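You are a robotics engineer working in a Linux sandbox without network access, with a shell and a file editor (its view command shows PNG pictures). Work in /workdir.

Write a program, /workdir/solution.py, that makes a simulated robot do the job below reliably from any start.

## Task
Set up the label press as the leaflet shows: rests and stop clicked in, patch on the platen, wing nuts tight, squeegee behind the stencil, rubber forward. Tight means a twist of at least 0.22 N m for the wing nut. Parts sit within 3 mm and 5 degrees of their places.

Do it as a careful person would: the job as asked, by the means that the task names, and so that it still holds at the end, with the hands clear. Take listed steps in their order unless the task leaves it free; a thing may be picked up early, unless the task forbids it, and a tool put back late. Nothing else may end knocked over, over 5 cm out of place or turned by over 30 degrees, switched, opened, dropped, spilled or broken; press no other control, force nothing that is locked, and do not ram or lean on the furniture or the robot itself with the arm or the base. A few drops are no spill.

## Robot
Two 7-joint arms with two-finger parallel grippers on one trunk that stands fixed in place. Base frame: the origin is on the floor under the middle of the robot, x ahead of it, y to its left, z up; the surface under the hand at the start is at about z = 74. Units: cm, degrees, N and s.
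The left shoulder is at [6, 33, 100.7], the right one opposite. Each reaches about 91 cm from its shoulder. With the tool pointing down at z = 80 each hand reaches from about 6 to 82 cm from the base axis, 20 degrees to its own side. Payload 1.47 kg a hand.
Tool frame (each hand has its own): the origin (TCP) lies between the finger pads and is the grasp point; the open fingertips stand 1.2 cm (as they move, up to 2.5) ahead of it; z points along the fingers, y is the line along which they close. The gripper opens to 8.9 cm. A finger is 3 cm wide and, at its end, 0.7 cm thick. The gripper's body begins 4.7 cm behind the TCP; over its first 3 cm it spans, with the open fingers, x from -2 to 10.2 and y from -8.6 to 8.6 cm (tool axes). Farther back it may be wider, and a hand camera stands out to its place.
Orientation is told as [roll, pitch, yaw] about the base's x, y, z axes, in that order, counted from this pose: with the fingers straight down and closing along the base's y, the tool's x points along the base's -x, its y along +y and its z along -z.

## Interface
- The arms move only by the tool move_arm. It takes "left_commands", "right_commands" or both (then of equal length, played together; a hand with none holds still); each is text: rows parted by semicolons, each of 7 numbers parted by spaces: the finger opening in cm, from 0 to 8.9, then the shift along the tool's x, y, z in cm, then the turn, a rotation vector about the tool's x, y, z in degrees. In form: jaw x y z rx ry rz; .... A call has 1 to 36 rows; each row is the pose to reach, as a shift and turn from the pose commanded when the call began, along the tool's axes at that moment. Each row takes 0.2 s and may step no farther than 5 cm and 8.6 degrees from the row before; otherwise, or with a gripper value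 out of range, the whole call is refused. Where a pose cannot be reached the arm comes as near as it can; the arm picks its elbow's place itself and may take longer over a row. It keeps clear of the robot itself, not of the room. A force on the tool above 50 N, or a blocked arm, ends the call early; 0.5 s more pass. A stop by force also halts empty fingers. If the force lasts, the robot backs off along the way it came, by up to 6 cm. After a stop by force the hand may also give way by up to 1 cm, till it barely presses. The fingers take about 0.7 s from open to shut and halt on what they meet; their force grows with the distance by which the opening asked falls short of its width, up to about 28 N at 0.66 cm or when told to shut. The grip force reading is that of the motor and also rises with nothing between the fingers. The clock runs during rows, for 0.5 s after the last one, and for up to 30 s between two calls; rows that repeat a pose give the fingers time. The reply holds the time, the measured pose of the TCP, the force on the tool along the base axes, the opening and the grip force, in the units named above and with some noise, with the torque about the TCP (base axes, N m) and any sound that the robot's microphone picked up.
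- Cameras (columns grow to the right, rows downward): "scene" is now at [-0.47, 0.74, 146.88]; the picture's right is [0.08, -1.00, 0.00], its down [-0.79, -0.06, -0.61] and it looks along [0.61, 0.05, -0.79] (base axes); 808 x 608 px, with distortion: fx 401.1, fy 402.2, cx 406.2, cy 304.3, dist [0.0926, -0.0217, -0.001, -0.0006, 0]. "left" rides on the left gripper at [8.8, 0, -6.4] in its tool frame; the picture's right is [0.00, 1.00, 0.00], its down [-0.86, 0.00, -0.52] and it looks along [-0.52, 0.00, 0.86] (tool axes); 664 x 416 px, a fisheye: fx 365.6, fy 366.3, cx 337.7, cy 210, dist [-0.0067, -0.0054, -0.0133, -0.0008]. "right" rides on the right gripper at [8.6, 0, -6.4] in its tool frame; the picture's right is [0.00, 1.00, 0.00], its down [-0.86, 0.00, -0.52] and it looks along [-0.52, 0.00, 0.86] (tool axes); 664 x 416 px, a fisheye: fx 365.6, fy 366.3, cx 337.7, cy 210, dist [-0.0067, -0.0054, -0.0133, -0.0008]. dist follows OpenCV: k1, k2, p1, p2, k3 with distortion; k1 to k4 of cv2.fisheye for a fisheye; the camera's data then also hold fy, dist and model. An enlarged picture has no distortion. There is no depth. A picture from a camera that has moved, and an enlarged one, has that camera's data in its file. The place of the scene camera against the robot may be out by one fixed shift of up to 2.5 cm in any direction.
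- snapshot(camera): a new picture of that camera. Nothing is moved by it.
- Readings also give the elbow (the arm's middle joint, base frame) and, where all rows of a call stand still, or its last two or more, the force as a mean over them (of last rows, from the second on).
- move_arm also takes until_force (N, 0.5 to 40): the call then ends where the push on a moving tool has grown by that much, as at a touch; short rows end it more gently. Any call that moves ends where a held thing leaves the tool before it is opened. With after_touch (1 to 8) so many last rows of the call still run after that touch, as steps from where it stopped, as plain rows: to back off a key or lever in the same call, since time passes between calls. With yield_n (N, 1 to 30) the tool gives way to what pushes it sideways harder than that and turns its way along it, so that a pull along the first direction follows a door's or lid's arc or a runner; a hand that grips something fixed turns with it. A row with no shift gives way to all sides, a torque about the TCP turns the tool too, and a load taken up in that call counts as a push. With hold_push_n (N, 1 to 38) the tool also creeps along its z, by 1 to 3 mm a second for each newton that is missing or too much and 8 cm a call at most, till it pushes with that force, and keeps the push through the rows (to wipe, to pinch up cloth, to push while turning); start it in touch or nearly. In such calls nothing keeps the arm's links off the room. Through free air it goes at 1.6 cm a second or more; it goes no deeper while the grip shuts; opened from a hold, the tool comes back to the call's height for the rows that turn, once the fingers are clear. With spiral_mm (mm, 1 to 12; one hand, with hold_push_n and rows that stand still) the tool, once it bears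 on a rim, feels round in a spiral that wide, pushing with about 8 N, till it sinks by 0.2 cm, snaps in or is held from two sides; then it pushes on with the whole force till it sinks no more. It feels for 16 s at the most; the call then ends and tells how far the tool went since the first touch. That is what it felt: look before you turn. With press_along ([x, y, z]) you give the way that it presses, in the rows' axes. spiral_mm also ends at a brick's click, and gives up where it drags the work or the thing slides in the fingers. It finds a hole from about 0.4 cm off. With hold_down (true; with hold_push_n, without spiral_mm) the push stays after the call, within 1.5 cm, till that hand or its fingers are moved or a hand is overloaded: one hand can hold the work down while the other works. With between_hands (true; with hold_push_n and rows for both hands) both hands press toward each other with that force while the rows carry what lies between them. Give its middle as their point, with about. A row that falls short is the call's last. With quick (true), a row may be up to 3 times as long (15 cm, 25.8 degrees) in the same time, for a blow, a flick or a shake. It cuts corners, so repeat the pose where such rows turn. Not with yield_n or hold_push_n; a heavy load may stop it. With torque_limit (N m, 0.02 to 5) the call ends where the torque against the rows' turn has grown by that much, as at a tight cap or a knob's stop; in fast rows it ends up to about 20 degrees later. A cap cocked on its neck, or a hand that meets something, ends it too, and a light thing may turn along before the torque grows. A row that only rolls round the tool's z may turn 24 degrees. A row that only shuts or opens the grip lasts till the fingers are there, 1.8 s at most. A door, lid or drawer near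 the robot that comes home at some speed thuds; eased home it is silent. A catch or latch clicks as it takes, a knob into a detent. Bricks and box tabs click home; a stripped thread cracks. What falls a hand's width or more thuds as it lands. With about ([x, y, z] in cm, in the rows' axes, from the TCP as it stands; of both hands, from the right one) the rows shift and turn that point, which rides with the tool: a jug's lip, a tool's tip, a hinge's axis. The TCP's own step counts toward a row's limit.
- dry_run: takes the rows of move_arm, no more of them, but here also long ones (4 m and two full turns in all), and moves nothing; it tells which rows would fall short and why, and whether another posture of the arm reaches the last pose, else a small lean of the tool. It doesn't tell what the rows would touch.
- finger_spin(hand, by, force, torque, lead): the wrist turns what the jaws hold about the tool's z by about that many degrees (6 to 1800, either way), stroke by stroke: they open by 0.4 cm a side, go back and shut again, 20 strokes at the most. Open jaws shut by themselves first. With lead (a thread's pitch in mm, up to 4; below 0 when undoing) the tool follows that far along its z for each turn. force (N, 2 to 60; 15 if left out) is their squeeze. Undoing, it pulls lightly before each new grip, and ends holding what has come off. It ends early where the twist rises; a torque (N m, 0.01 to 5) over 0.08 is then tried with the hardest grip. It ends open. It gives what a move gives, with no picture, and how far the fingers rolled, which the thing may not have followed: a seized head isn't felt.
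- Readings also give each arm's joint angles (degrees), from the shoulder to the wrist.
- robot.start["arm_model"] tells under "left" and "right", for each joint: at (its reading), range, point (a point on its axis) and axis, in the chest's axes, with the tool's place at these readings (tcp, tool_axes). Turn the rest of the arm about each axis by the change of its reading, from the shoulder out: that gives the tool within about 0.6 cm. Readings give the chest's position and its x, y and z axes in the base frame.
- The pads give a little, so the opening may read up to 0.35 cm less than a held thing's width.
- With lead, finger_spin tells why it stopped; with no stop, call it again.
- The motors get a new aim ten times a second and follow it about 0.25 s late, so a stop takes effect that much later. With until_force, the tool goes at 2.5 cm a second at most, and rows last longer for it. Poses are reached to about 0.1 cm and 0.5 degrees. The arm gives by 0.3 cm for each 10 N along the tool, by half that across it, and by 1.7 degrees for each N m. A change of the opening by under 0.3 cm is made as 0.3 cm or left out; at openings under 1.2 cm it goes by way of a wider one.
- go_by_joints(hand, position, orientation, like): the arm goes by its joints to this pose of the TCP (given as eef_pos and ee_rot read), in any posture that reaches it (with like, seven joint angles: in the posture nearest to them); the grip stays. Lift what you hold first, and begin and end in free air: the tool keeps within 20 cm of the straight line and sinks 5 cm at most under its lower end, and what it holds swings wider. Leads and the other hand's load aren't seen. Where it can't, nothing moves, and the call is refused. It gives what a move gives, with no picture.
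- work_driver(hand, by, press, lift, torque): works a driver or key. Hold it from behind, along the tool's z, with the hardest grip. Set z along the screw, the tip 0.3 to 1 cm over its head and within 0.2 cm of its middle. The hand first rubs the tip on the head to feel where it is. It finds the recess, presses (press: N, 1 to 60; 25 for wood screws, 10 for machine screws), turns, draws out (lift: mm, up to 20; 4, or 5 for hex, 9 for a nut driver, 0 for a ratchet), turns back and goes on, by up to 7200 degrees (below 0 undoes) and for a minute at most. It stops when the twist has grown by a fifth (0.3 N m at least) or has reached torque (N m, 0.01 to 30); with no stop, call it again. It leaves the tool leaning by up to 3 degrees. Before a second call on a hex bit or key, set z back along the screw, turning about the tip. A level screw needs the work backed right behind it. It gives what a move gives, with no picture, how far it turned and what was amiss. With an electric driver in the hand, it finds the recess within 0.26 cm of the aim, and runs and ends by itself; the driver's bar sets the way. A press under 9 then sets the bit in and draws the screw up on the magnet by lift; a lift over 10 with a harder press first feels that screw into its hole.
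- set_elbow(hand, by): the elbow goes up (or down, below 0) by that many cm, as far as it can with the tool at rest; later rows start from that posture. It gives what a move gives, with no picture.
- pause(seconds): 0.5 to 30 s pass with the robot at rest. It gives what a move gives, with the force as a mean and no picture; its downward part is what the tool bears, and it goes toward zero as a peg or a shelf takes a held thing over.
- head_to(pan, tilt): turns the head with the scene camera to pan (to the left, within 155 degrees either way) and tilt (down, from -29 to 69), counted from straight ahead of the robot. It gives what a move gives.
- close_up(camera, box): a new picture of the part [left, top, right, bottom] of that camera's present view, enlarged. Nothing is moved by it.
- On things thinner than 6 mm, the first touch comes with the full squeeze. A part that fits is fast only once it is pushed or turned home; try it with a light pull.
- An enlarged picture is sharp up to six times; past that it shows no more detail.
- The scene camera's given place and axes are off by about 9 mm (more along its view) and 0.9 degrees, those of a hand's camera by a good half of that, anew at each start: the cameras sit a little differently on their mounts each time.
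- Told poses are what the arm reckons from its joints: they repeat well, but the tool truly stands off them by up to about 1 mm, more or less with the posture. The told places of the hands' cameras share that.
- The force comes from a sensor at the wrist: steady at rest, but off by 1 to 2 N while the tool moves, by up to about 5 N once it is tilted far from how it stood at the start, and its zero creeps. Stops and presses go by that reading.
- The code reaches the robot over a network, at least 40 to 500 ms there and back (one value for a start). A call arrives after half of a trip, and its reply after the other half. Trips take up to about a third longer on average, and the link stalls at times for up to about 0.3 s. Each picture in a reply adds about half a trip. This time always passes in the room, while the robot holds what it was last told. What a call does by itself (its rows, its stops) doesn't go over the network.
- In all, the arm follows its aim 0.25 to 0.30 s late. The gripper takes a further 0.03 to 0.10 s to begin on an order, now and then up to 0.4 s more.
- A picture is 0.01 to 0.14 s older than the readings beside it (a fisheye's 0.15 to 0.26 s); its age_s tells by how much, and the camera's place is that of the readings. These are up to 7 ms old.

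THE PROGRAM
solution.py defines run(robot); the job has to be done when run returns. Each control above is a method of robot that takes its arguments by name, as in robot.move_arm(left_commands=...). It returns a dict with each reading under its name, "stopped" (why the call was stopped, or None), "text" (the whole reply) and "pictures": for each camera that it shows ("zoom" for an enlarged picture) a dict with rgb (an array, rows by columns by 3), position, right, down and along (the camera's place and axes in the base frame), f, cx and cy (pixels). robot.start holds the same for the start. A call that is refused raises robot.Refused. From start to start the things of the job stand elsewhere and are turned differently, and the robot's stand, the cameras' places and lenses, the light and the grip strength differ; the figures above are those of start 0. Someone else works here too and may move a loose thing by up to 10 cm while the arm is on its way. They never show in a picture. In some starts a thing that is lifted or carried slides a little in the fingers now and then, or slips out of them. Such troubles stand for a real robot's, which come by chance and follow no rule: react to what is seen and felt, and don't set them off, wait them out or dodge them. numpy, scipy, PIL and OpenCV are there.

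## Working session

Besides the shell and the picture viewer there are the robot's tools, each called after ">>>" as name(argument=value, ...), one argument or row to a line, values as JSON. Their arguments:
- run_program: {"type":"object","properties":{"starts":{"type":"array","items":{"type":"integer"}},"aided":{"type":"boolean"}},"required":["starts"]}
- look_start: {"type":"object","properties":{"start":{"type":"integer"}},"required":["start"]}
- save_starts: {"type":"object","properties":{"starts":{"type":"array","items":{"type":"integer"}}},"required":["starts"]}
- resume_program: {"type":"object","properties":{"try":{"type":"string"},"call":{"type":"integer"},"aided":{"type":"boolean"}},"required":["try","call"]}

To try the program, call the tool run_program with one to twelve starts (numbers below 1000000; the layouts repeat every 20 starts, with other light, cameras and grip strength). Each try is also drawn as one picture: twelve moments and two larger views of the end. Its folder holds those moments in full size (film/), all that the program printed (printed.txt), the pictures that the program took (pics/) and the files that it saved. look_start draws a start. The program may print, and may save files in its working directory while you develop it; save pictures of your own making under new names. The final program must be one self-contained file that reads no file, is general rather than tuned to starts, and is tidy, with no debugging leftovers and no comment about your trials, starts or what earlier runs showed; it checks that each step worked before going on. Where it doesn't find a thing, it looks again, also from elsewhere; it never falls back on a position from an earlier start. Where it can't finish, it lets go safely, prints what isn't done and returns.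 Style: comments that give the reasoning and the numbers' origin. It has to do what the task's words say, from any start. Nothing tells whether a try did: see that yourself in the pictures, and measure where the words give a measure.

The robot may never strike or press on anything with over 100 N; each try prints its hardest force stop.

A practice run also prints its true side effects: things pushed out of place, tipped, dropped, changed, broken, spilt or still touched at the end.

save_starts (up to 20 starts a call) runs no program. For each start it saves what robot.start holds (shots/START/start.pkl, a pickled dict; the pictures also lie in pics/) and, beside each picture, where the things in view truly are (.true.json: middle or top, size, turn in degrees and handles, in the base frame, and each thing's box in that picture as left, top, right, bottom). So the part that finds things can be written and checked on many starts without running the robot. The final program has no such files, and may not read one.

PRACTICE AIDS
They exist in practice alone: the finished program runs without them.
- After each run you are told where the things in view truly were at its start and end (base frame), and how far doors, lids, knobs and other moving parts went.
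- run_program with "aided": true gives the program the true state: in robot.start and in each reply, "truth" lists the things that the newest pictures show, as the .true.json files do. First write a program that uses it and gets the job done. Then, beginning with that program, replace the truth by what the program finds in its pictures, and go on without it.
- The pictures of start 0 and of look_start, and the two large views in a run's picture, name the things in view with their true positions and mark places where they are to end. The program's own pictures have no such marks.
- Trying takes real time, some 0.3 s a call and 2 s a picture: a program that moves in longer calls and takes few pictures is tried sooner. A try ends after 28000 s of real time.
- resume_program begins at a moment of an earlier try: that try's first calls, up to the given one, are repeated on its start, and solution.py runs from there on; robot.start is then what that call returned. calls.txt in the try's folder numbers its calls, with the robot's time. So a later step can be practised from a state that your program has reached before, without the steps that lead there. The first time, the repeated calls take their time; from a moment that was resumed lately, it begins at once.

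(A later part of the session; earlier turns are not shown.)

```bash
cd /workdir; cat src/d_finding.py src/e_arm.py
```

```text
# ---------------------------------------------------------------------------------------------
# Finding things by their colours
# ---------------------------------------------------------------------------------------------

# Red against green and green against blue, counted from the table's own colour, which takes the
# colour cast of light and camera out. Two tints also have a range of brightness, counted likewise.
TINTS = {
    "red": (0.75, 0.0), "orange": (0.40, 0.55), "yellow": (0.06, 0.80), "green": (-0.85, 0.22),
    "violet": (-0.07, -0.67), "grey": (-0.18, -0.18), "black": (-0.18, -0.18),
    "paper": (-0.14, -0.16), "pine": (0.05, 0.24), "brown": (0.18, 0.13), "board": (0.01, 0.13),
}
BRIGHTNESS = {"paper": (0.15, 9), "black": (-9, -0.05)}

UPRIGHT = np.eye(4)


class Kind:
    """A sort of thing: its shape, its solids' tints (the first is the one to look for), and the
    ways it can rest on a level surface, each with the turn after which it looks the same."""

    def __init__(self, shape, tints, restings):
        self.shape, self.tints, self.restings = shape, tints, restings


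def on_its_side(radius, middle):
    return shift(z=radius) @ turn(y=90) @ shift(z=-middle)


IN_HOLDER = shift(z=0.8)
ON_PATCH_REST = shift(z=1.6)
KINDS = {
    "rest": Kind(SHAPES["rest"], ["red", "grey"], [(IN_HOLDER, 0), (on_its_side(0.9, 2.4), 360)]),
    "stop": Kind(SHAPES["stop"], ["yellow", "grey"], [(IN_HOLDER, 0), (on_its_side(0.8, 3.2), 360)]),
    "platen": Kind(SHAPES["platen"], ["grey", "green", "green"], [(UPRIGHT, 180)]),
    "patch": Kind(SHAPES["patch"], ["black"], [(ON_PATCH_REST, 180), (UPRIGHT, 180)]),
    "spacer": Kind(SHAPES["spacer"], ["orange"], [(UPRIGHT, 0)]),
    "screen": Kind(SHAPES["screen"], ["violet"] + 4 * ["pine"], [(UPRIGHT, 360)]),
    "bar": Kind(SHAPES["bar"], ["grey"], [(UPRIGHT, 180)]),
    "nut": Kind(SHAPES["nut"], 3 * ["yellow"], [(UPRIGHT, 180), (on_its_side(0.9, 1.15), 360)]),
    "squeegee": Kind(SHAPES["squeegee"], ["green", "brown"], [(UPRIGHT, 360)]),
    "holder": Kind(SHAPES["holder"], ["pine"], [(UPRIGHT, 180)]),
}

# Of the press only the flat parts count here, so that its image keeps its form as it slides.
SOCKETS = Shape([rod(1.05, BOARD_TOP, 1.9, *socket) for socket in RED_SOCKETS + [YELLOW_SOCKET]])
FITTINGS = Shape(PRESS.solids[1:4], step=2)
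PRESS_KIND = Kind(Shape(PRESS.solids[:2] + SOCKETS.solids, step=2),
                  ["board", "grey", "red", "red", "yellow"], [(UPRIGHT, 360)])


def likeness(view, tint):
    """For each pixel, from -1 to 1, whether it has this tint; 0 where the view is masked."""
    if tint not in view.maps:
        tones = np.float32(view.tones) - view.arm.table_tones
        colour, (least, most) = np.float32(TINTS[tint]), BRIGHTNESS.get(tint, (-9, 9))
        part = tones[..., 1:] @ colour / (colour @ colour)
        astray = np.abs(tones[..., 1:] @ (unit(colour)[::-1] * np.float32([1, -1])))
        allowed = 0.05 + 0.2 * norm(colour) * np.clip(part, 0.7, 1.5)
        alike = np.float32(np.clip(np.minimum.reduce([
            5 * (part - 0.5), 5 * (2.1 - part), 4 * (1 - astray / allowed),
            10 * (tones[..., 0] - least), 10 * (most - tones[..., 0])]), -1, 1))
        if tint == "paper":  # without specks, and with the leaflet's drawings filled in
            alike = cv2.morphologyEx(alike, cv2.MORPH_OPEN, np.ones((5, 5)))
            alike = cv2.morphologyEx(alike, cv2.MORPH_CLOSE, np.ones((41, 41)))
        view.maps[tint] = np.int8(100 * view.mask * alike)
    return view.maps[tint] * np.float32(0.01)


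class Chart:
    """A square of the picture, redrawn on a level plane, in which to slide a thing's image."""

    def __init__(self, view, kind, pose, span):
        self.kind, self.eye = kind, view.camera[:3, 3]
        self.centre = carry(pose, kind.shape.solids[0].mean(0))
        self.cell = kind.shape.radius / 24
        self.half, self.span = 36, int(span / self.cell)
        steps = np.arange(-self.half - self.span, self.half + self.span + 1) * self.cell
        pixels = view.pixels(self.centre + np.stack(np.meshgrid(steps, steps, [0.0]), -1)[:, :, 0])
        self.maps = {tint: sample(likeness(view, tint), pixels) for tint in kind.tints}

    def weights(self, pose):
        """An image of weights for each tint: half of them ask for the right tints inside the
        thing's image, half for the absence of its main tint around it."""
        labels = np.zeros((2 * self.half + 1,) * 2, np.uint8)
        solids = [carry(pose, solid) for solid in self.kind.shape.solids]
        names = list(self.maps)
        for index in np.argsort([solid[:, 2].max() for solid in solids]):
            rays = solids[index] - self.eye
            flat = self.eye + rays * (self.centre[2] - self.eye[2]) / np.minimum(rays[:, 2:], -1)
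            fill(labels, (flat - self.centre)[:, :2] / self.cell + self.half,
                 names.index(self.kind.tints[index]) + 1)
        around = (cv2.dilate(labels, np.ones((7, 7))) > 0) & (labels == 0)
        inside = [labels == index + 1 for index in range(len(self.maps))]
        roots = np.sqrt([part.sum() + 1e-6 for part in inside])
        weights = [part / root / roots.sum() for part, root in zip(inside, roots)]
        weights[0] -= around / max(around.sum(), 1)
        return np.float32(weights) / 2

    def slide(self, pose):
        """The best agreement, from -1 to 1, and the shifted pose that has it."""
        total = sum(cv2.matchTemplate(tinted, weights, cv2.TM_CCORR)
                    for tinted, weights in zip(self.maps.values(), self.weights(pose)))
        _, score, _, place = cv2.minMaxLoc(total)
        return score, shift(*(np.array(place) - self.span) * self.cell) @ pose


def shown(view, shape, pose, others):
    """The share of a thing that a picture holds; 0 if it is far off or much of it is hidden."""
    points = carry(pose, shape.points[::len(shape.points) // 40])
    share = view.clear(points, []).mean() if norm(view.camera[:3, 3] - pose[:3, 3]) < 65 else 0
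    return share if share > 0.4 and view.clear(points, others, -0.1).mean() > 0.6 * share else 0


def agreement(views, kind, pose, others):
    """How well a thing at this pose explains the colours, over all pictures that show it."""
    shares = [shown(view, kind.shape, pose, others) for view in views]
    return sum(Chart(view, kind, pose, kind.shape.radius / 12).slide(pose)[0]
               for view, share in zip(views, shares) if share) / max(sum(shares), 0.8)


def guesses(view, kind, pixel, level, span):
    """Poses in which a thing on this level would best match the colours near a pixel. Colour
    alone may not tell its front from its back, so the best of each facing is given."""
    for resting, period in kind.restings:
        middle = carry(resting, kind.shape.solids[0].mean(0))
        place = shift(*view.ground(pixel, level + middle[2])[0, :2], level)
        centred = shift(*-middle[:2]) @ resting
        chart = Chart(view, kind, place @ centred, span)
        fits = sorted((chart.slide(place @ turn(z=yaw) @ centred)
                       for yaw in range(0, period or 1, 15 if kind.shape.radius < 4 else 6)),
                      key=lambda fit: -fit[0])
        turned = [fit for fit in fits if (fit[1][:3, :3] * fits[0][1][:3, :3]).sum() < 0]
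        yield from (pose for score, pose in fits[:1] + turned[:1]
                    if score > max(0.3, fits[0][0] - 0.15))


def blobs(view, kind, level):
    """The middles of the patches of the kind's main tint that are of a plausible size."""
    tinted = cv2.morphologyEx(np.uint8(likeness(view, kind.tints[0]) > 0), cv2.MORPH_OPEN,
                              np.ones((3, 3)))
    _, _, stats, middles = cv2.connectedComponentsWithStats(tinted)
    size = np.sort(np.ptp(kind.shape.solids[0], axis=0))
    depths = carry(inv(view.camera), view.ground(middles, level + 1))[:, 2]
    areas = stats[:, cv2.CC_STAT_AREA] * (depths / view.focal) ** 2 / (size[1] * size[2])
    return middles[1:][((areas > 0.2) & (areas < 8) & (depths < 60))[1:]]


def settle(views, shape, pose, others, reach, free=(1, 1, 0, 0, 0, 5)):
    """Fits a pose to the edges, about the shape's middle and within the spread that free gives
    (shifts, then turns): (pose, share of its edges found)."""
    middle, free = shift(*carry(pose, shape.middle)), np.array(free, float)

    def moved(step):
        six = np.zeros(6)
        six[free > 0] = step
        return middle @ nudge(six) @ inv(middle) @ pose

    step, share = align([(view, shape, lambda step, back=inv(view.camera): back @ moved(step), others)
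                         for view in views], free[free > 0], reach)
    return moved(step), share


def rank(views, kind, poses, others, count=6):
    """Of guessed poses, the best few fitted to the edges: [(score up to 1, pose)], best first."""
    distinct, results = [], []
    for score, pose in sorted(((agreement(views, kind, pose, others), pose) for pose in poses),
                              key=lambda fit: -fit[0]):
        corners = carry(pose, kind.shape.corners)
        if score > 0.35 and all(np.abs(corners - other).max() > 0.4 + kind.shape.radius / 8
                                for other in distinct):
            distinct.append(corners)
            pose, share = settle(views, kind.shape, pose, others, 0.06 + kind.shape.radius / 30)
            results.append((0.7 * agreement(views, kind, pose, others) + 0.3 * share, pose))
            if len(results) == count:
                break
    return sorted(results, key=lambda result: -result[0])


def find_leaflet(views, press):
    """The leaflet's pose behind the press: the place where there is paper just inside its lower
    and side edges, and none just outside."""
    def on_sheet(across, up):
        return 0.585 * up, across, 0.811 * up

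    pairs = np.array([(on_sheet(y, 1.5), (-1.5, y, 0)) for y in range(-18, 19, 4)]
                     + [(on_sheet(19.5 * side, up), on_sheet(22.5 * side, up))
                        for side in (-1, 1) for up in range(2, 20, 3)])
    poses = np.array([press @ shift(x, y) @ turn(z=yaw) for x, y, yaw in itertools.product(
        np.arange(0, 26, 1.5), np.arange(-27, 28, 1.5), range(-36, 37, 4))])
    points = np.einsum("nij,kj->nki", poses[:, :3, :3], pairs.reshape(-1, 3)) + poses[:, None, :3, 3]
    scores = 0
    for view in views:
        paper = sample(likeness(view, "paper"), view.pixels(points))
        inside, outside = paper[:, 0::2], paper[:, 1::2]
        scores = scores + ((inside - outside) * np.abs(inside * outside)).sum(1)
    return settle(views, LEAFLET, poses[np.argmax(scores)], [], 0.8)[0]


# ---------------------------------------------------------------------------------------------
# An arm
# ---------------------------------------------------------------------------------------------

OPEN = 8.9
DOWN = turn(y=180)  # the tool with its fingers straight down and its camera toward the robot
EYE, GAZE = np.array([8.6, 0, -6.4]), np.array([-0.518, 0, 0.855])  # the camera, in tool axes


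class Trouble(Exception):
    """A step went otherwise than planned; the text says what was seen or felt."""


def rows_needed(start, goal, stride=4.0):
    """The way's length in rows, kept well within a row's limits of 5 cm and 8.6 degrees."""
    step = inv(start) @ goal
    return max(norm(step[:3, 3]) / stride, norm(turn_of(step)) / 6.5)


def between(start, goal, stride=4.0):
    """Poses along the straight way to the goal."""
    way, spin = goal[:3, 3] - start[:3, 3], turn_of(inv(start) @ goal)
    parts = np.linspace(0, 1, int(rows_needed(start, goal, stride)) + 2)[1:]
    return [shift(*way * part) @ start @ turn(*spin * part) for part in parts]


class Arm:
    def __init__(self, robot, side):
        self.robot, self.side, self.sign = robot, side, 1 if side == "right" else -1
        self.model = {key: np.array(value) for key, value in robot.start["arm_model"][side].items()}
        self.chest = shift(*robot.start["chest position"])
        self.shoulder = carry(self.chest, self.model["point"][0])
        self.limits = (self.model["range"] + (4, -4)).T
        self.mount = np.eye(4)  # how the camera truly sits against its told pose
        self.press = self.table_tones = None  # the press's pose and the table's colour, to this arm
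        self.jaw = OPEN  # the opening asked
        self.load = self.grip = self.width = None  # what it holds, its pose in the tool, the gap
        self.seen = None  # the load's pose in the tool as the camera made it out
        self.sounds = ""  # what the microphone has picked up during this arm's calls
        self.read(robot.start)
        self.aim = self.pose  # the pose last commanded

    def read(self, reply):
        self.reply = reply
        self.pose = shift(*reply[self.side + "_eef_pos"])
        self.pose[:3, :3] = Rotation.from_euler("xyz", reply[self.side + "_ee_rot"], True).as_matrix()
        self.pose = self.pose @ DOWN
        self.joints = np.array(reply[self.side + "_joint angles"])
        self.gap = reply[self.side + "_finger_gap"]
        self.force = np.array(reply[self.side + "_contact_force"])
        self.torque = np.array(reply[self.side + "_wrist_torque"])

    def call(self, control, **arguments):
        """Runs a control of the robot; returns why it stopped early, or None."""
        self.read(getattr(self.robot, control)(**arguments))
        self.sounds += str(self.reply.get("heard", ""))
        if control != "pause":
            self.aim = self.pose
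        return self.reply["stopped"]

    def rows(self, steps, **options):
        """Runs rows, each a shift and a rotation vector in the tool's axes.

        Rows count from the pose last commanded, so that is kept track of: the joints stick, and
        counting from the measured pose would double their lag of 0.5 mm. Where the two poses lie
        far apart, the robot has changed its aim or fallen short, and the measured one is taken.
        """
        aim = self.aim @ nudge(steps[-1])
        text = "; ".join(" ".join(f"{value:.4f}" for value in (self.jaw, *step)) for step in steps)
        stopped = self.call("move_arm", **{self.side + "_commands": text}, **options)
        if not stopped and "hold_push_n" not in options and rows_needed(aim, self.pose, 0.25) < 1:
            self.aim = aim
        return stopped

    def play(self, poses, **options):
        """Moves through poses; twenty rows keep a call's turn well under 180 degrees."""
        for first in range(0, len(poses), 20):
            steps = [six_of(inv(self.aim) @ pose) for pose in poses[first:first + 20]]
            stopped = self.rows(steps, **options)
            if stopped:
                return stopped
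        return None

    def move(self, goal, stride=4.0, **options):
        return self.play(between(self.aim, goal, stride), **options)

    def home_in(self, goal):
        """Goes to a near pose, and makes up for the joints' lag, by halves so as not to swing."""
        self.move(goal, 1.0)
        for _ in range(3):
            if rows_needed(self.pose, goal, 0.08) < 1:
                break
            self.aim = self.aim @ nudge(six_of(inv(self.aim) @ self.pose) / 2)
            self.play([goal])

    def set_jaw(self, opening):
        self.jaw = min(opening, OPEN)
        return self.rows([np.zeros(6)] * 2)

    def look(self, half=220):
        """A picture of the middle of the camera's field, 2 * half of its pixels wide."""
        self.call("pause", seconds=0.5)  # a picture is up to 0.26 s older than its readings
        column, row = 338, 210
        box_ = [column - half, max(row - half, 0), column + half, min(row + half, 416)]
        return View(self.robot.close_up(camera=self.side, box=box_)["pictures"]["zoom"], self)

    def chain(self, joints):
        """The tool's pose at these joint angles, and each joint's point and axis."""
        pose, points, axes = self.chest, [], []
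        for axis, point, angle in zip(self.model["axis"], self.model["point"], joints - self.model["at"]):
            points.append(carry(pose, point))
            axes.append(pose[:3, :3] @ axis)
            hinge = turn(*axis * angle)
            hinge[:3, 3] = point - hinge[:3, :3] @ point
            pose = pose @ hinge
        tool = shift(*self.model["tcp"])
        tool[:3, :3] = self.model["tool_axes"].T
        return pose @ tool, np.array(points), np.array(axes)

    def azimuth(self, point):
        return np.degrees(np.arctan2(point[1] - self.shoulder[1], point[0] - self.shoulder[0]))

    def posture(self, goal, seed=None):
        """Joint angles that reach the pose, or None. Damped least squares, by default from the
        plain posture with the elbow up in the upright plane through the wrist."""
        if seed is None:
            azimuth, upright = self.azimuth(carry(goal, (0, 0, -20))), goal @ DOWN
            yaw = np.degrees(np.arctan2(upright[1, 0] - upright[0, 1], upright[0, 0] + upright[1, 1]))
            seed = (self.sign * azimuth, 5, 0, 105, 0, 75, wrap(self.sign * (azimuth - yaw) - 180))
        joints = np.array(seed, float)
        for _ in range(40):
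            joints = np.clip(joints, *self.limits)
            pose, points, axes = self.chain(joints)
            miss = np.r_[goal[:3, 3] - pose[:3, 3], 20 * np.radians(turn_of(goal @ inv(pose)))]
            if norm(miss) < 0.02:
                return joints
            slopes = np.vstack([np.cross(axes, pose[:3, 3] - points).T, 20 * axes.T])
            for _ in range(2):  # the second time without the joints that are at their limits
                step = np.degrees(slopes.T @ np.linalg.solve(slopes @ slopes.T + np.eye(6), miss))
                slopes[:, np.where(step < 0, joints <= self.limits[0], joints >= self.limits[1])] = 0
            joints = joints + step * 20 / max(20, *np.abs(step))
        return None

    def sweep(self, start, goal):
        """The tool's poses as all joints turn evenly from one pose to the other, or None. Unlike
        the straight way, it never winds the wrist past its limit."""
        first, last = self.posture(start, self.joints), self.posture(goal)
        if first is None or last is None:
            return None
        poses = [self.chain(joints)[0] for joints in np.linspace(first, last, 9)]
        count = int(8 * max(map(rows_needed, poses, poses[1:]))) + 2
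        return [self.chain(joints)[0] for joints in np.linspace(first, last, count)]

    def resume_posture(self):
        """Rows let the elbow drift, which costs reach and wrist range; this brings it back."""
        joints = self.posture(self.pose)
        if joints is not None and np.abs(joints - self.joints).max() > 12:
            angles = Rotation.from_matrix((self.pose @ DOWN)[:3, :3]).as_euler("xyz", True)
            with contextlib.suppress(self.robot.Refused):
                self.call("go_by_joints", hand=self.side, position=self.pose[:3, 3].tolist(),
                          orientation=angles.tolist(), like=joints.tolist())

    def upright(self, point, twist):
        """The tool pointing down at a point, with the camera turned by twist from the shoulder's
        side; the wrist allows twists from about 15 to 345."""
        return shift(*point) @ turn(z=self.azimuth(point) - self.sign * twist) @ DOWN

    def aimed(self, point, distance, twist, pitch):
        """The tool's pose from which the camera looks at a point; pitch steepens its gaze."""
        return self.upright(point, twist) @ turn(y=pitch) @ shift(*-(EYE + distance * GAZE))
```

```bash
cd /workdir; cat src/f_bench.py src/g_survey.py src/h_plan.py
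```

```text
# ---------------------------------------------------------------------------------------------
# The bench: what stands where, and how the hands get round it
# ---------------------------------------------------------------------------------------------

class Thing:
    def __init__(self, name, pose):
        self.name, self.shape, self.pose = name, SHAPES[name], pose
        self.placed = False

    @property
    def middle(self):
        return carry(self.pose, self.shape.middle)


class Bench:
    def __init__(self, robot):
        self.arms = [Arm(robot, "right"), Arm(robot, "left")]
        self.level = 74.0  # the table's height as the task gives it, until it is measured
        self.press = self.leaflet = None
        self.plate_angle = 70.0  # as the leaflet's first picture has it, until it is measured
        self.things = []

    def obstacles(self, but=None):
        """(shape, pose) of all that is known to stand on the table."""
        held = [arm.load for arm in self.arms]
        found = [(thing.shape, thing.pose) for thing in self.things if thing not in [but, *held]]
        if self.press is not None:
            found += [(PRESS, self.press), (PLATE, self.press @ hinged(self.plate_angle))]
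        return found + ([] if self.leaflet is None else [(LEAFLET, self.leaflet)])

    def room(self, shape, pose, but=None, cap=3.0):
        """How much room a shape at this pose has, up to cap."""
        cap = min(cap, lowest(shape, pose) - self.level)
        for other in self.obstacles(but):
            cap = room_between(shape, pose, *other, cap)
        return cap

    @staticmethod
    def bodies(arm, pose):
        """The shapes that go with the tool at this pose: the hand and what it holds."""
        hand = [(hand_shape(round(arm.gap, 1)), pose)]
        return hand + ([(arm.load.shape, pose @ arm.grip)] if arm.load else [])

    def tool_room(self, arm, pose):
        return min(self.room(*body) for body in self.bodies(arm, pose))

    def route(self, arm, goal):
        """Two runs of poses that lead to the goal: up and across with 2 cm of room, and down.

        The lowest way is taken, so that what slips out falls least; 4.5 cm clears any loose part
        that someone has moved. Failing that, the hand also draws back toward the shoulder, which
        lets it rise higher and keeps it off the leaflet.
        """
        def aloft(pose, height, retreat):
            rise = self.level + height - min(lowest(*body) for body in self.bodies(arm, pose))
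            back = retreat * unit((arm.shoulder - pose[:3, 3])[:2])
            return shift(*back, max(rise, 0)) @ pose

        def is_clear(poses, needed):
            return all(self.tool_room(arm, pose) >= needed for pose in poses)

        leaving, arriving = [min(self.tool_room(arm, pose), 2.0) - 0.3 for pose in (arm.pose, goal)]
        for retreats in ((0, 0), (0, 8), (8, 0), (8, 8), (18, 18)):
            for height in (4.5, 8, 12, 17):
                start, end = aloft(arm.pose, height, retreats[0]), aloft(goal, height, retreats[1])
                across = is_clear([start, end], 2.0) and arm.sweep(start, end)
                if (across and is_clear(across, 2.0)
                        and is_clear(between(arm.pose, start, 1.5), leaving)
                        and is_clear(between(end, goal, 1.5), arriving)):
                    return between(arm.pose, start) + across[1:]
        raise Trouble(f"the {arm.side} hand has no clear way to {goal[:3, 3].round()}")

    def travel(self, arm, goal):
        """Brings a hand to the goal, after getting the other one out of the way."""
        for other in self.arms:
            if other is not arm:
                self.park(other)
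        self.go(arm, goal)

    def go(self, arm, goal):
        stopped = arm.play(self.route(arm, goal))
        if not stopped:
            arm.resume_posture()
            stopped = arm.move(goal)
        if stopped or rows_needed(arm.pose, goal, 1.0) > 1:
            raise Trouble(f"the {arm.side} hand did not get to {goal[:3, 3].round()}: {stopped}")

    def park(self, arm):
        """Beside its shoulder, 26 cm over the table, a hand is clear of the work and the other."""
        place = arm.upright((28, -42 * arm.sign, self.level + 26), 25)
        if rows_needed(arm.pose, place) > 1:
            self.go(arm, place)

    def lookouts(self, arm, point, distance, twists):
        """Poses that the arm reaches, with room, and from which its camera sees the point."""
        back = inv(self.leaflet)
        for twist in twists:
            for pitch in (8, -8, -22):
                pose = arm.aimed(point, distance, twist, pitch)
                if (not LEAFLET.hides(carry(back @ pose, EYE), carry(back, [point]), 0.5)[0]
                        and self.room(hand_shape(OPEN), pose) >= 3 and arm.posture(pose) is not None):
                    yield pose
                    break

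    def look_from(self, arm, pose, half=220):
        if arm.jaw < OPEN:
            arm.set_jaw(OPEN)
        self.travel(arm, pose)
        return arm.look(half)

    def inspect(self, point, distance, count=2, arm=None):
        """Pictures of a point from different sides, taken by the nearer arm unless one is given."""
        arm = arm or min(self.arms, key=lambda arm: norm(arm.shoulder - point))
        poses = self.lookouts(arm, point, distance, (25, 115, 205, 295, 70, 335))
        return [self.look_from(arm, pose) for pose in itertools.islice(poses, count)]


# ---------------------------------------------------------------------------------------------
# Taking stock of the table
# ---------------------------------------------------------------------------------------------

STOCK = {"rest": 2, "stop": 1, "platen": 1, "patch": 1, "spacer": 2, "screen": 1, "bar": 1,
         "nut": 2, "squeegee": 1}

# Places (x, outward y, twist) 32 cm over the table, above the leaflet's top. From the first three
# each hand sees its half of what the arms can reach; the others are for looking again.
OVERVIEW = [(40, 6, 50), (40, 32, 15), (58, 28, 15)]
SECOND_LOOK = [(58, 8, 70), (45, 42, 300), (55, 25, 120), (42, 15, 190)]

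# True matches score from 0.6 up in the overview and from 0.7 up at close range.
LIKELY, SURE = 0.55, 0.65


def overview(bench, places):
    views = []
    for arm in bench.arms:
        for x, y, twist in places:
            pose = arm.upright((x, -y * arm.sign, bench.level + 32), twist)
            if arm.posture(pose) is not None:
                views.append(bench.look_from(arm, pose, 272))
    return views


def table_tones(views, level):
    """The table's colour: the median over the strip of it that lies before the robot."""
    grid = np.array(list(itertools.product(range(30, 60), range(-45, 45), [level])))
    tones = [sample(np.float32(view.tones), view.pixels(grid[view.clear(grid, [])])[None])[0]
             for view in views]
    return np.median(np.vstack(tones), axis=0)


def find_press(views, level):
    """The press's rough pose, sought within 25 cm of the middle of both arms' reach, or None."""
    middle = np.array([48, 0, level + BOARD_TOP])
    poses = [pose for view in views if view.holds(view.pixels(middle))
             for pose in guesses(view, PRESS_KIND, view.pixels(middle), level, 25)]
    ranked = rank(views, PRESS_KIND, poses, [], 3)
    return ranked[0][1] if ranked and ranked[0][0] > 0.4 else None


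def calibrate(bench, arm, views):
    """Finds how the camera sits on the hand, and where the press is, to about half a millimetre.

    Seen from four sides, the press must come out in one place, and the pads must lie where the
    tool's frame has them; the spreads are the errors that the task gives for the cameras.
    """
    pads, press = pad_outline(round(arm.gap, 1)), bench.press
    for reach in (0.6, 0.1):
        def press_at(unknowns):
            return press @ nudge([*unknowns[6:9], 0, 0, unknowns[9]])

        def sight(view, shape, pose_at, others):
            return view, shape, lambda u: inv(view.camera @ nudge(u[:6])) @ pose_at(u), others

        plate = [(PLATE, press @ hinged(bench.plate_angle))]
        unknowns, share = align([sight(view, PRESS, press_at, plate) for view in views]
                                + [sight(view, pads, lambda _, hand=view.hand: hand, None)
                                   for view in views], [0.6] * 3 + [0.7] * 3 + [1, 1, 1, 2], reach)
        arm.mount, press = arm.mount @ nudge(unknowns[:6]), press_at(unknowns)
    if share < 0.35:
        raise Trouble(f"the press's edges don't fit the {arm.side} hand's pictures")
    arm.press = bench.press = press


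def measure_plate(bench, views):
    """The hinge plate's angle: of fits from several first guesses, the one with most edges."""
    def fit(guess):
        (change,), share = align(
            [(view, PLATE, lambda u, back=inv(view.camera) @ view.arm.press: back @ hinged(guess + u[0]),
              [(PRESS, view.arm.press)]) for view in views], [10], 0.3)
        return share, guess + change

    bench.plate_angle = max(fit(guess) for guess in range(0, 100, 12))[1]


def take_stock(bench):
    """Finds the press, the leaflet and every part, and calibrates both hand cameras."""
    views = overview(bench, OVERVIEW)
    for arm in bench.arms:
        arm.table_tones = table_tones([view for view in views if view.arm is arm], bench.level)
    bench.press = find_press(views, bench.level)
    if bench.press is None:
        views += overview(bench, SECOND_LOOK)
        bench.press = find_press(views, bench.level)
    if bench.press is None:
        raise Trouble("the press is not to be seen")
    bench.leaflet = find_leaflet(views, bench.press)

    close = []
    for arm in bench.arms[::-1]:
        close += bench.inspect(carry(bench.press, (-14, 0, BOARD_TOP)), 27, 4, arm)
        calibrate(bench, arm, [view for view in views + close if view.arm is arm])
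    bench.level = np.mean([arm.press[2, 3] for arm in bench.arms])
    bench.leaflet = find_leaflet(views, bench.press)
    measure_plate(bench, close)
    enter_finds(bench, views, [*STOCK, "holder"])
    for name in STOCK:
        complete(bench, name)


def missing(bench, name):
    return STOCK.get(name, 1) - sum(thing.name == name for thing in bench.things)


def support(bench, points):
    """The height of the highest surface of the table, the press or its parts under each point."""
    tops = np.full(len(points), bench.level)
    for shape, pose in [(PRESS, bench.press)] + [(thing.shape, thing.pose)
                                                 for thing in bench.things if thing.placed]:
        local = carry(inv(pose), points)
        for solid in shape.solids:
            over = ((solid.min(0) < local) & (local < solid.max(0)))[:, :2].all(1)
            tops[over] = np.maximum(tops[over], pose[2, 3] + solid[:, 2].max())
    return tops


def levels_under(bench, view, pixel):
    """The levels on which a thing seen at this pixel could rest: the table, and the surfaces of
    the press that its sight line meets."""
    heights = bench.level + np.arange(0, 9, 0.25)
    tops = support(bench, view.ground(np.tile(pixel, (len(heights), 1)), heights[:, None] + 0.5))
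    return {bench.level, *tops[np.abs(tops - heights) <= 0.13]}


def is_vacant(bench, shape, pose):
    """Whether a find lies within the arms' range, and not where another thing is known to be."""
    def core(shape, pose):  # a point inside it, off its middle, where there may be a hole
        return carry(pose, [0.7 * shape.solids[0].mean(0) + 0.3 * shape.solids[0][0]])

    x, y, _ = core(shape, pose)[0]
    return 15 < x < 95 and abs(y) < 75 and all(
        other.distance(core(shape, inv(place) @ pose), 0.1) > 0
        and shape.distance(core(other, inv(pose) @ place), 0.1) > 0
        for other, place in bench.obstacles())


def finds(bench, views, name, earlier):
    """[(score, pose)] of things of this name that the views show and that aren't known yet.
    The poses of earlier things are tried too: a part that sits in the press rests on no level."""
    kind = KINDS[name]
    lookalikes = [(LEAFLET, bench.leaflet)] + [
        (thing.shape, thing.pose) for thing in bench.things
        if thing.placed and KINDS[thing.name].tints[0] == kind.tints[0]]
    if kind.tints[0] in ("grey", "black"):
        lookalikes += [(FITTINGS, bench.press), (PLATE, bench.press @ hinged(bench.plate_angle))]
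    else:
        lookalikes += [(SOCKETS, bench.press)]
    poses = [thing.pose for thing in earlier if thing.name == name]
    for view in views:
        view.cover(lookalikes)
        poses += [pose for pixel in blobs(view, kind, bench.level)
                  for level in levels_under(bench, view, pixel)
                  for pose in guesses(view, kind, pixel, level, 1 + kind.shape.radius / 2)
                  if is_vacant(bench, kind.shape, pose)
                  and abs(support(bench, carry(pose, [kind.shape.middle]))[0] - level) < 0.2]
    return rank(views, kind, poses, bench.obstacles(), 4 + 2 * STOCK.get(name, 1))


def enter_finds(bench, views, names, least=LIKELY, earlier=()):
    """Enters the missing things of these names, surest first: one spot holds only one thing."""
    found = [(score, name, pose) for name in names for score, pose in finds(bench, views, name, earlier)]
    for score, name, pose in sorted(found, key=lambda find: -find[0]):
        if score > least and missing(bench, name) and is_vacant(bench, SHAPES[name], pose):
            bench.things.append(Thing(name, pose))
            if name == "patch" and abs(pose[2, 3] - bench.level - ON_PATCH_REST[2, 3]) < 0.1:
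                bench.things = [thing for thing in bench.things if thing.name != "patch rest"]
                bench.things.append(Thing("patch rest", pose @ inv(ON_PATCH_REST)))


def complete(bench, name):
    """Looks for what is missing of this name: over the whole table, and then from elsewhere."""
    views = []
    for places in (OVERVIEW, SECOND_LOOK):
        if missing(bench, name):
            views += overview(bench, places)
            enter_finds(bench, views, [name])
    if missing(bench, name):
        raise Trouble(f"a {name} is not to be seen")


# ---------------------------------------------------------------------------------------------
# Choosing arm and grasp
# ---------------------------------------------------------------------------------------------

Grasp = collections.namedtuple("Grasp", "pose width cost")  # pose: the tool in the thing's frame
Plan = collections.namedtuple("Plan", "cost arm grasp goal")

ANY_YAW = range(0, 360, 30)
HOVER = 6.0  # how far over its grasp the hand takes its last look, and lifts the thing to

# Grasps from above: (width, the fingertips' place on the thing, yaws, cost). Yaw 0 closes along
# the thing's y. The tips go as deep as what it stands on allows, as it may slide in the grip. The
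# squeegee is held high, because the ribs on the fingers' backs must stay over the screen's frame.
GRASPS = {
    "rest": [(1.8, (0, 0, 2.0), ANY_YAW, 0)],
    "stop": [(1.6, (0, 0, 2.6), ANY_YAW, 0)],
    "platen": [(5.6, (0, y, 0.3), (90, 270), abs(y)) for y in (0, -2, 2)],
    "patch": [(5.2, (0, 0, -0.08), (90, 270), 0), (5.2, (0, 0, 0.06), (90, 270), 1)],
    "spacer": [(2.4, (0, 0, 0.1), ANY_YAW, 0)],
    "screen": [(3.2, (7.8, 0, 0.3), (90, 270), 0), (2.2, (0, 8.9, 0.45), (0, 180), 1),
               (2.2, (-1, -8.9, 0.45), (0, 180), 1), (2.2, (-8.3, 0, 0.45), (90, 270), 2)],
    "bar": [(2.4, (0, y, 0.1), (90, 270), abs(y)) for y in (0, -2.5, 2.5)],
    "nut": [(4.16, (0, 0, 0.8), (0, 180), 0), (0.44, (0, 0, 1.35), (90, 270), 1.5)],
    "squeegee": [(4.2, (0, 0, 0.72), (90, 270), 0)],
}

# Grasps of a thing on its side, whose x then points down: (width, the fingertips' place, yaws,
# the fingers' slant from its axis). A pad is 3.2 cm wide; these places keep its one corner off
# the table as the thing lies, and its other corner off the ground once the thing is stood up.
# Grasps along the thing's axis only serve to fetch it out of a tight spot.
ACROSS, ALONG = (0, 180), (90, 270)
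SIDE_GRASPS = {
    "rest": [(1.8, (0.7, 0, 2.5), ACROSS, 90), (1.8, (0.0, 0, 2.35), ACROSS, 60),
             (1.8, (-0.6, 0, 1.8), ACROSS, 30), (3.7, (0.7, 0, 1.85), ALONG, 90)],
    "stop": [(1.6, (0.6, 0, 3.2), ACROSS, 90), (1.6, (-0.1, 0, 2.6), ACROSS, 60),
             (1.6, (-0.7, 0, 2.2), ACROSS, 30), (5.2, (0.6, 0, 2.6), ALONG, 90)],
    "nut": [(4.16, (0.72, 0, 1.7), ACROSS, 90), (2.3, (0.72, 0, 1.15), ALONG, 90)],
}


def is_upright(pose):
    return pose[2, 2] > 0.7


def grasps(name, pose):
    def tool(width, tips, yaw, slant=0):
        return shift(*tips) @ turn(y=-slant) @ turn(z=yaw) @ DOWN @ shift(z=-fingertip(width))

    if not is_upright(pose):
        return [Grasp(tool(width, tips, yaw, slant), width, 0)
                for width, tips, yaws, slant in SIDE_GRASPS[name] for yaw in yaws]
    found = [Grasp(tool(width, tips, yaw), width, cost)
             for width, tips, yaws, cost in GRASPS[name] for yaw in yaws]
    if name == "spacer":  # narrower than a pad, so the pad can stand aside from an obstacle
        found += [Grasp(grasp.pose @ shift(x=x), grasp.width, 1) for grasp in found for x in (-0.7, 0.7)]
    # Leaning by 12 degrees, over a corner of the pads, gains 5 cm of reach.
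    for grasp, side in itertools.product(list(found), (-1, 1)):
        corner = shift(1.5 * side, 0, fingertip(grasp.width))
        found.append(Grasp(grasp.pose @ corner @ turn(y=-12 * side) @ inv(corner), grasp.width,
                           grasp.cost + 5))
    return found


def opening_at(bench, thing, tool, width):
    """The opening for fingers round a thing of this width, with the room to their sides; the
    widest that leaves as much room outside them as inside, or failing that the best."""
    def rate(spare):
        opening = round(min(width + 2 * spare, OPEN), 1)
        if bench.room(hand_shape(opening), tool, thing, 0.1) < 0.03:
            return -1, opening
        return min(spare, bench.room(hand_shape(opening), shift(z=0.6) @ tool, thing, 0.7)), opening

    best = rate(0.7)
    return best if best[0] > 0.5 else max(best, rate(0.45), rate(0.25))


def effort(bench, arm, thing, tool, width, rise):
    """The cost of having the tool here, and rise above it: infinite without reach or room."""
    joints = arm.posture(tool)
    if joints is None or arm.posture(shift(z=rise) @ tool, joints) is None:
        return np.inf
    room, _ = opening_at(bench, thing, tool, width)
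    if room < 0.1:
        return np.inf
    # A stretched elbow (joint 4 under 50 degrees) and a wrist near its limit leave no reserve.
    return (6 * (0.7 - room) + max(50 - joints[3], 0) / 15 + max(abs(joints[6]) - 140, 0) / 15
            + abs(joints[6]) / 1000 + abs(tool[1, 3] - arm.shoulder[1]) / 100)


def plan(bench, thing, pose, goals, rise, last):
    """The cheapest way to take a thing from the pose to one of the goals in one grasp, or None.
    In its last grasp a nut has to be held by its wing tips and from straight above, to be turned."""
    options, known = sorted(grasps(thing.name, pose), key=lambda grasp: grasp.cost), {}
    if last and thing.name == "nut":
        options = [grasp for grasp in options if grasp.cost == 0 and is_upright(pose)]

    def cost(arm, tool, width, rise):
        key = (arm.side, width, rise, *tool.round(2).flat)
        if key not in known:
            known[key] = effort(bench, arm, thing, tool, width, rise)
        return known[key]

    best = Plan(np.inf, None, None, None)
    for grasp in options:
        for arm in bench.arms:
            if grasp.cost >= best.cost:
                break
            first = grasp.cost + cost(arm, pose @ grasp.pose, grasp.width, HOVER)
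            for goal in goals if first < best.cost else []:
                total = first + cost(arm, goal @ grasp.pose, grasp.width, rise)
                if total < best.cost:
                    best = Plan(total, arm, grasp, goal)
    return best if best.arm else None


def free_spots(bench, thing):
    """Places on the table with 4 cm of room all round the thing, each at least 10 cm from the
    ones before, nearest first. The table's edge isn't known, so none lies nearer to the robot
    than the things on it do."""
    reach = thing.shape.radius + 4
    disc = Shape([rod(reach, 0.1, 3)], step=2)
    nearest = min(carry(pose, shape.corners)[:, 0].min() for shape, pose in bench.obstacles())
    spots = [np.array([x, y, bench.level]) for x in np.arange(nearest + reach - 3, 70, 2.5)
             for y in np.arange(-45, 46, 2.5)]
    taken = []
    for spot in sorted(spots, key=lambda spot: norm(spot - (40, 0, bench.level))):
        if (all(norm(spot - other) >= 10 for other in taken)
                and bench.room(disc, shift(*spot), thing, 0.05) > 0):
            taken.append(spot)
            yield shift(*spot)


# A nut tips onto its foot from up to 45 degrees, so it may be let go leaning by 27, on its rim;
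# the hand that took it from above then slants by only 63 degrees and stays off the table.
LEANING = shift(x=0.9) @ turn(y=27) @ shift(x=-0.9)


def plan_stopover(bench, thing, goals, rise):
    """A first move to a free spot: to stand a nut up, to turn a thing round for another grasp,
    or to pass it to the other arm. A spot from which one grasp leads to the goal comes first.
    Returns the plan, and the pose in which the thing will rest."""
    as_it_is = UPRIGHT if is_upright(thing.pose) else KINDS[thing.name].restings[1][0]
    ways = [(as_it_is, as_it_is, True)]  # how it is let go, how it rests, whether it is the last stop
    if thing.name == "nut" and not is_upright(thing.pose):
        ways = [(LEANING, UPRIGHT, True), (LEANING, UPRIGHT, False), (as_it_is, as_it_is, False)]
    spots = list(itertools.islice(free_spots(bench, thing), 8))
    for (release, resting, last), spot in itertools.product(ways, spots):
        options = []
        for place in (spot @ turn(z=yaw) for yaw in range(0, 360, 45)):
            first = plan(bench, thing, thing.pose, [place @ release], 4.0, False)
            second = first and plan(bench, thing, place @ resting, goals, rise, True) if last else first
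            if second:
                options.append((first.cost + second.cost, first, place @ resting))
        if options:
            return min(options, key=lambda option: option[0])[1:]
    raise Trouble(f"no grasp brings the {thing.name} to its place")
```

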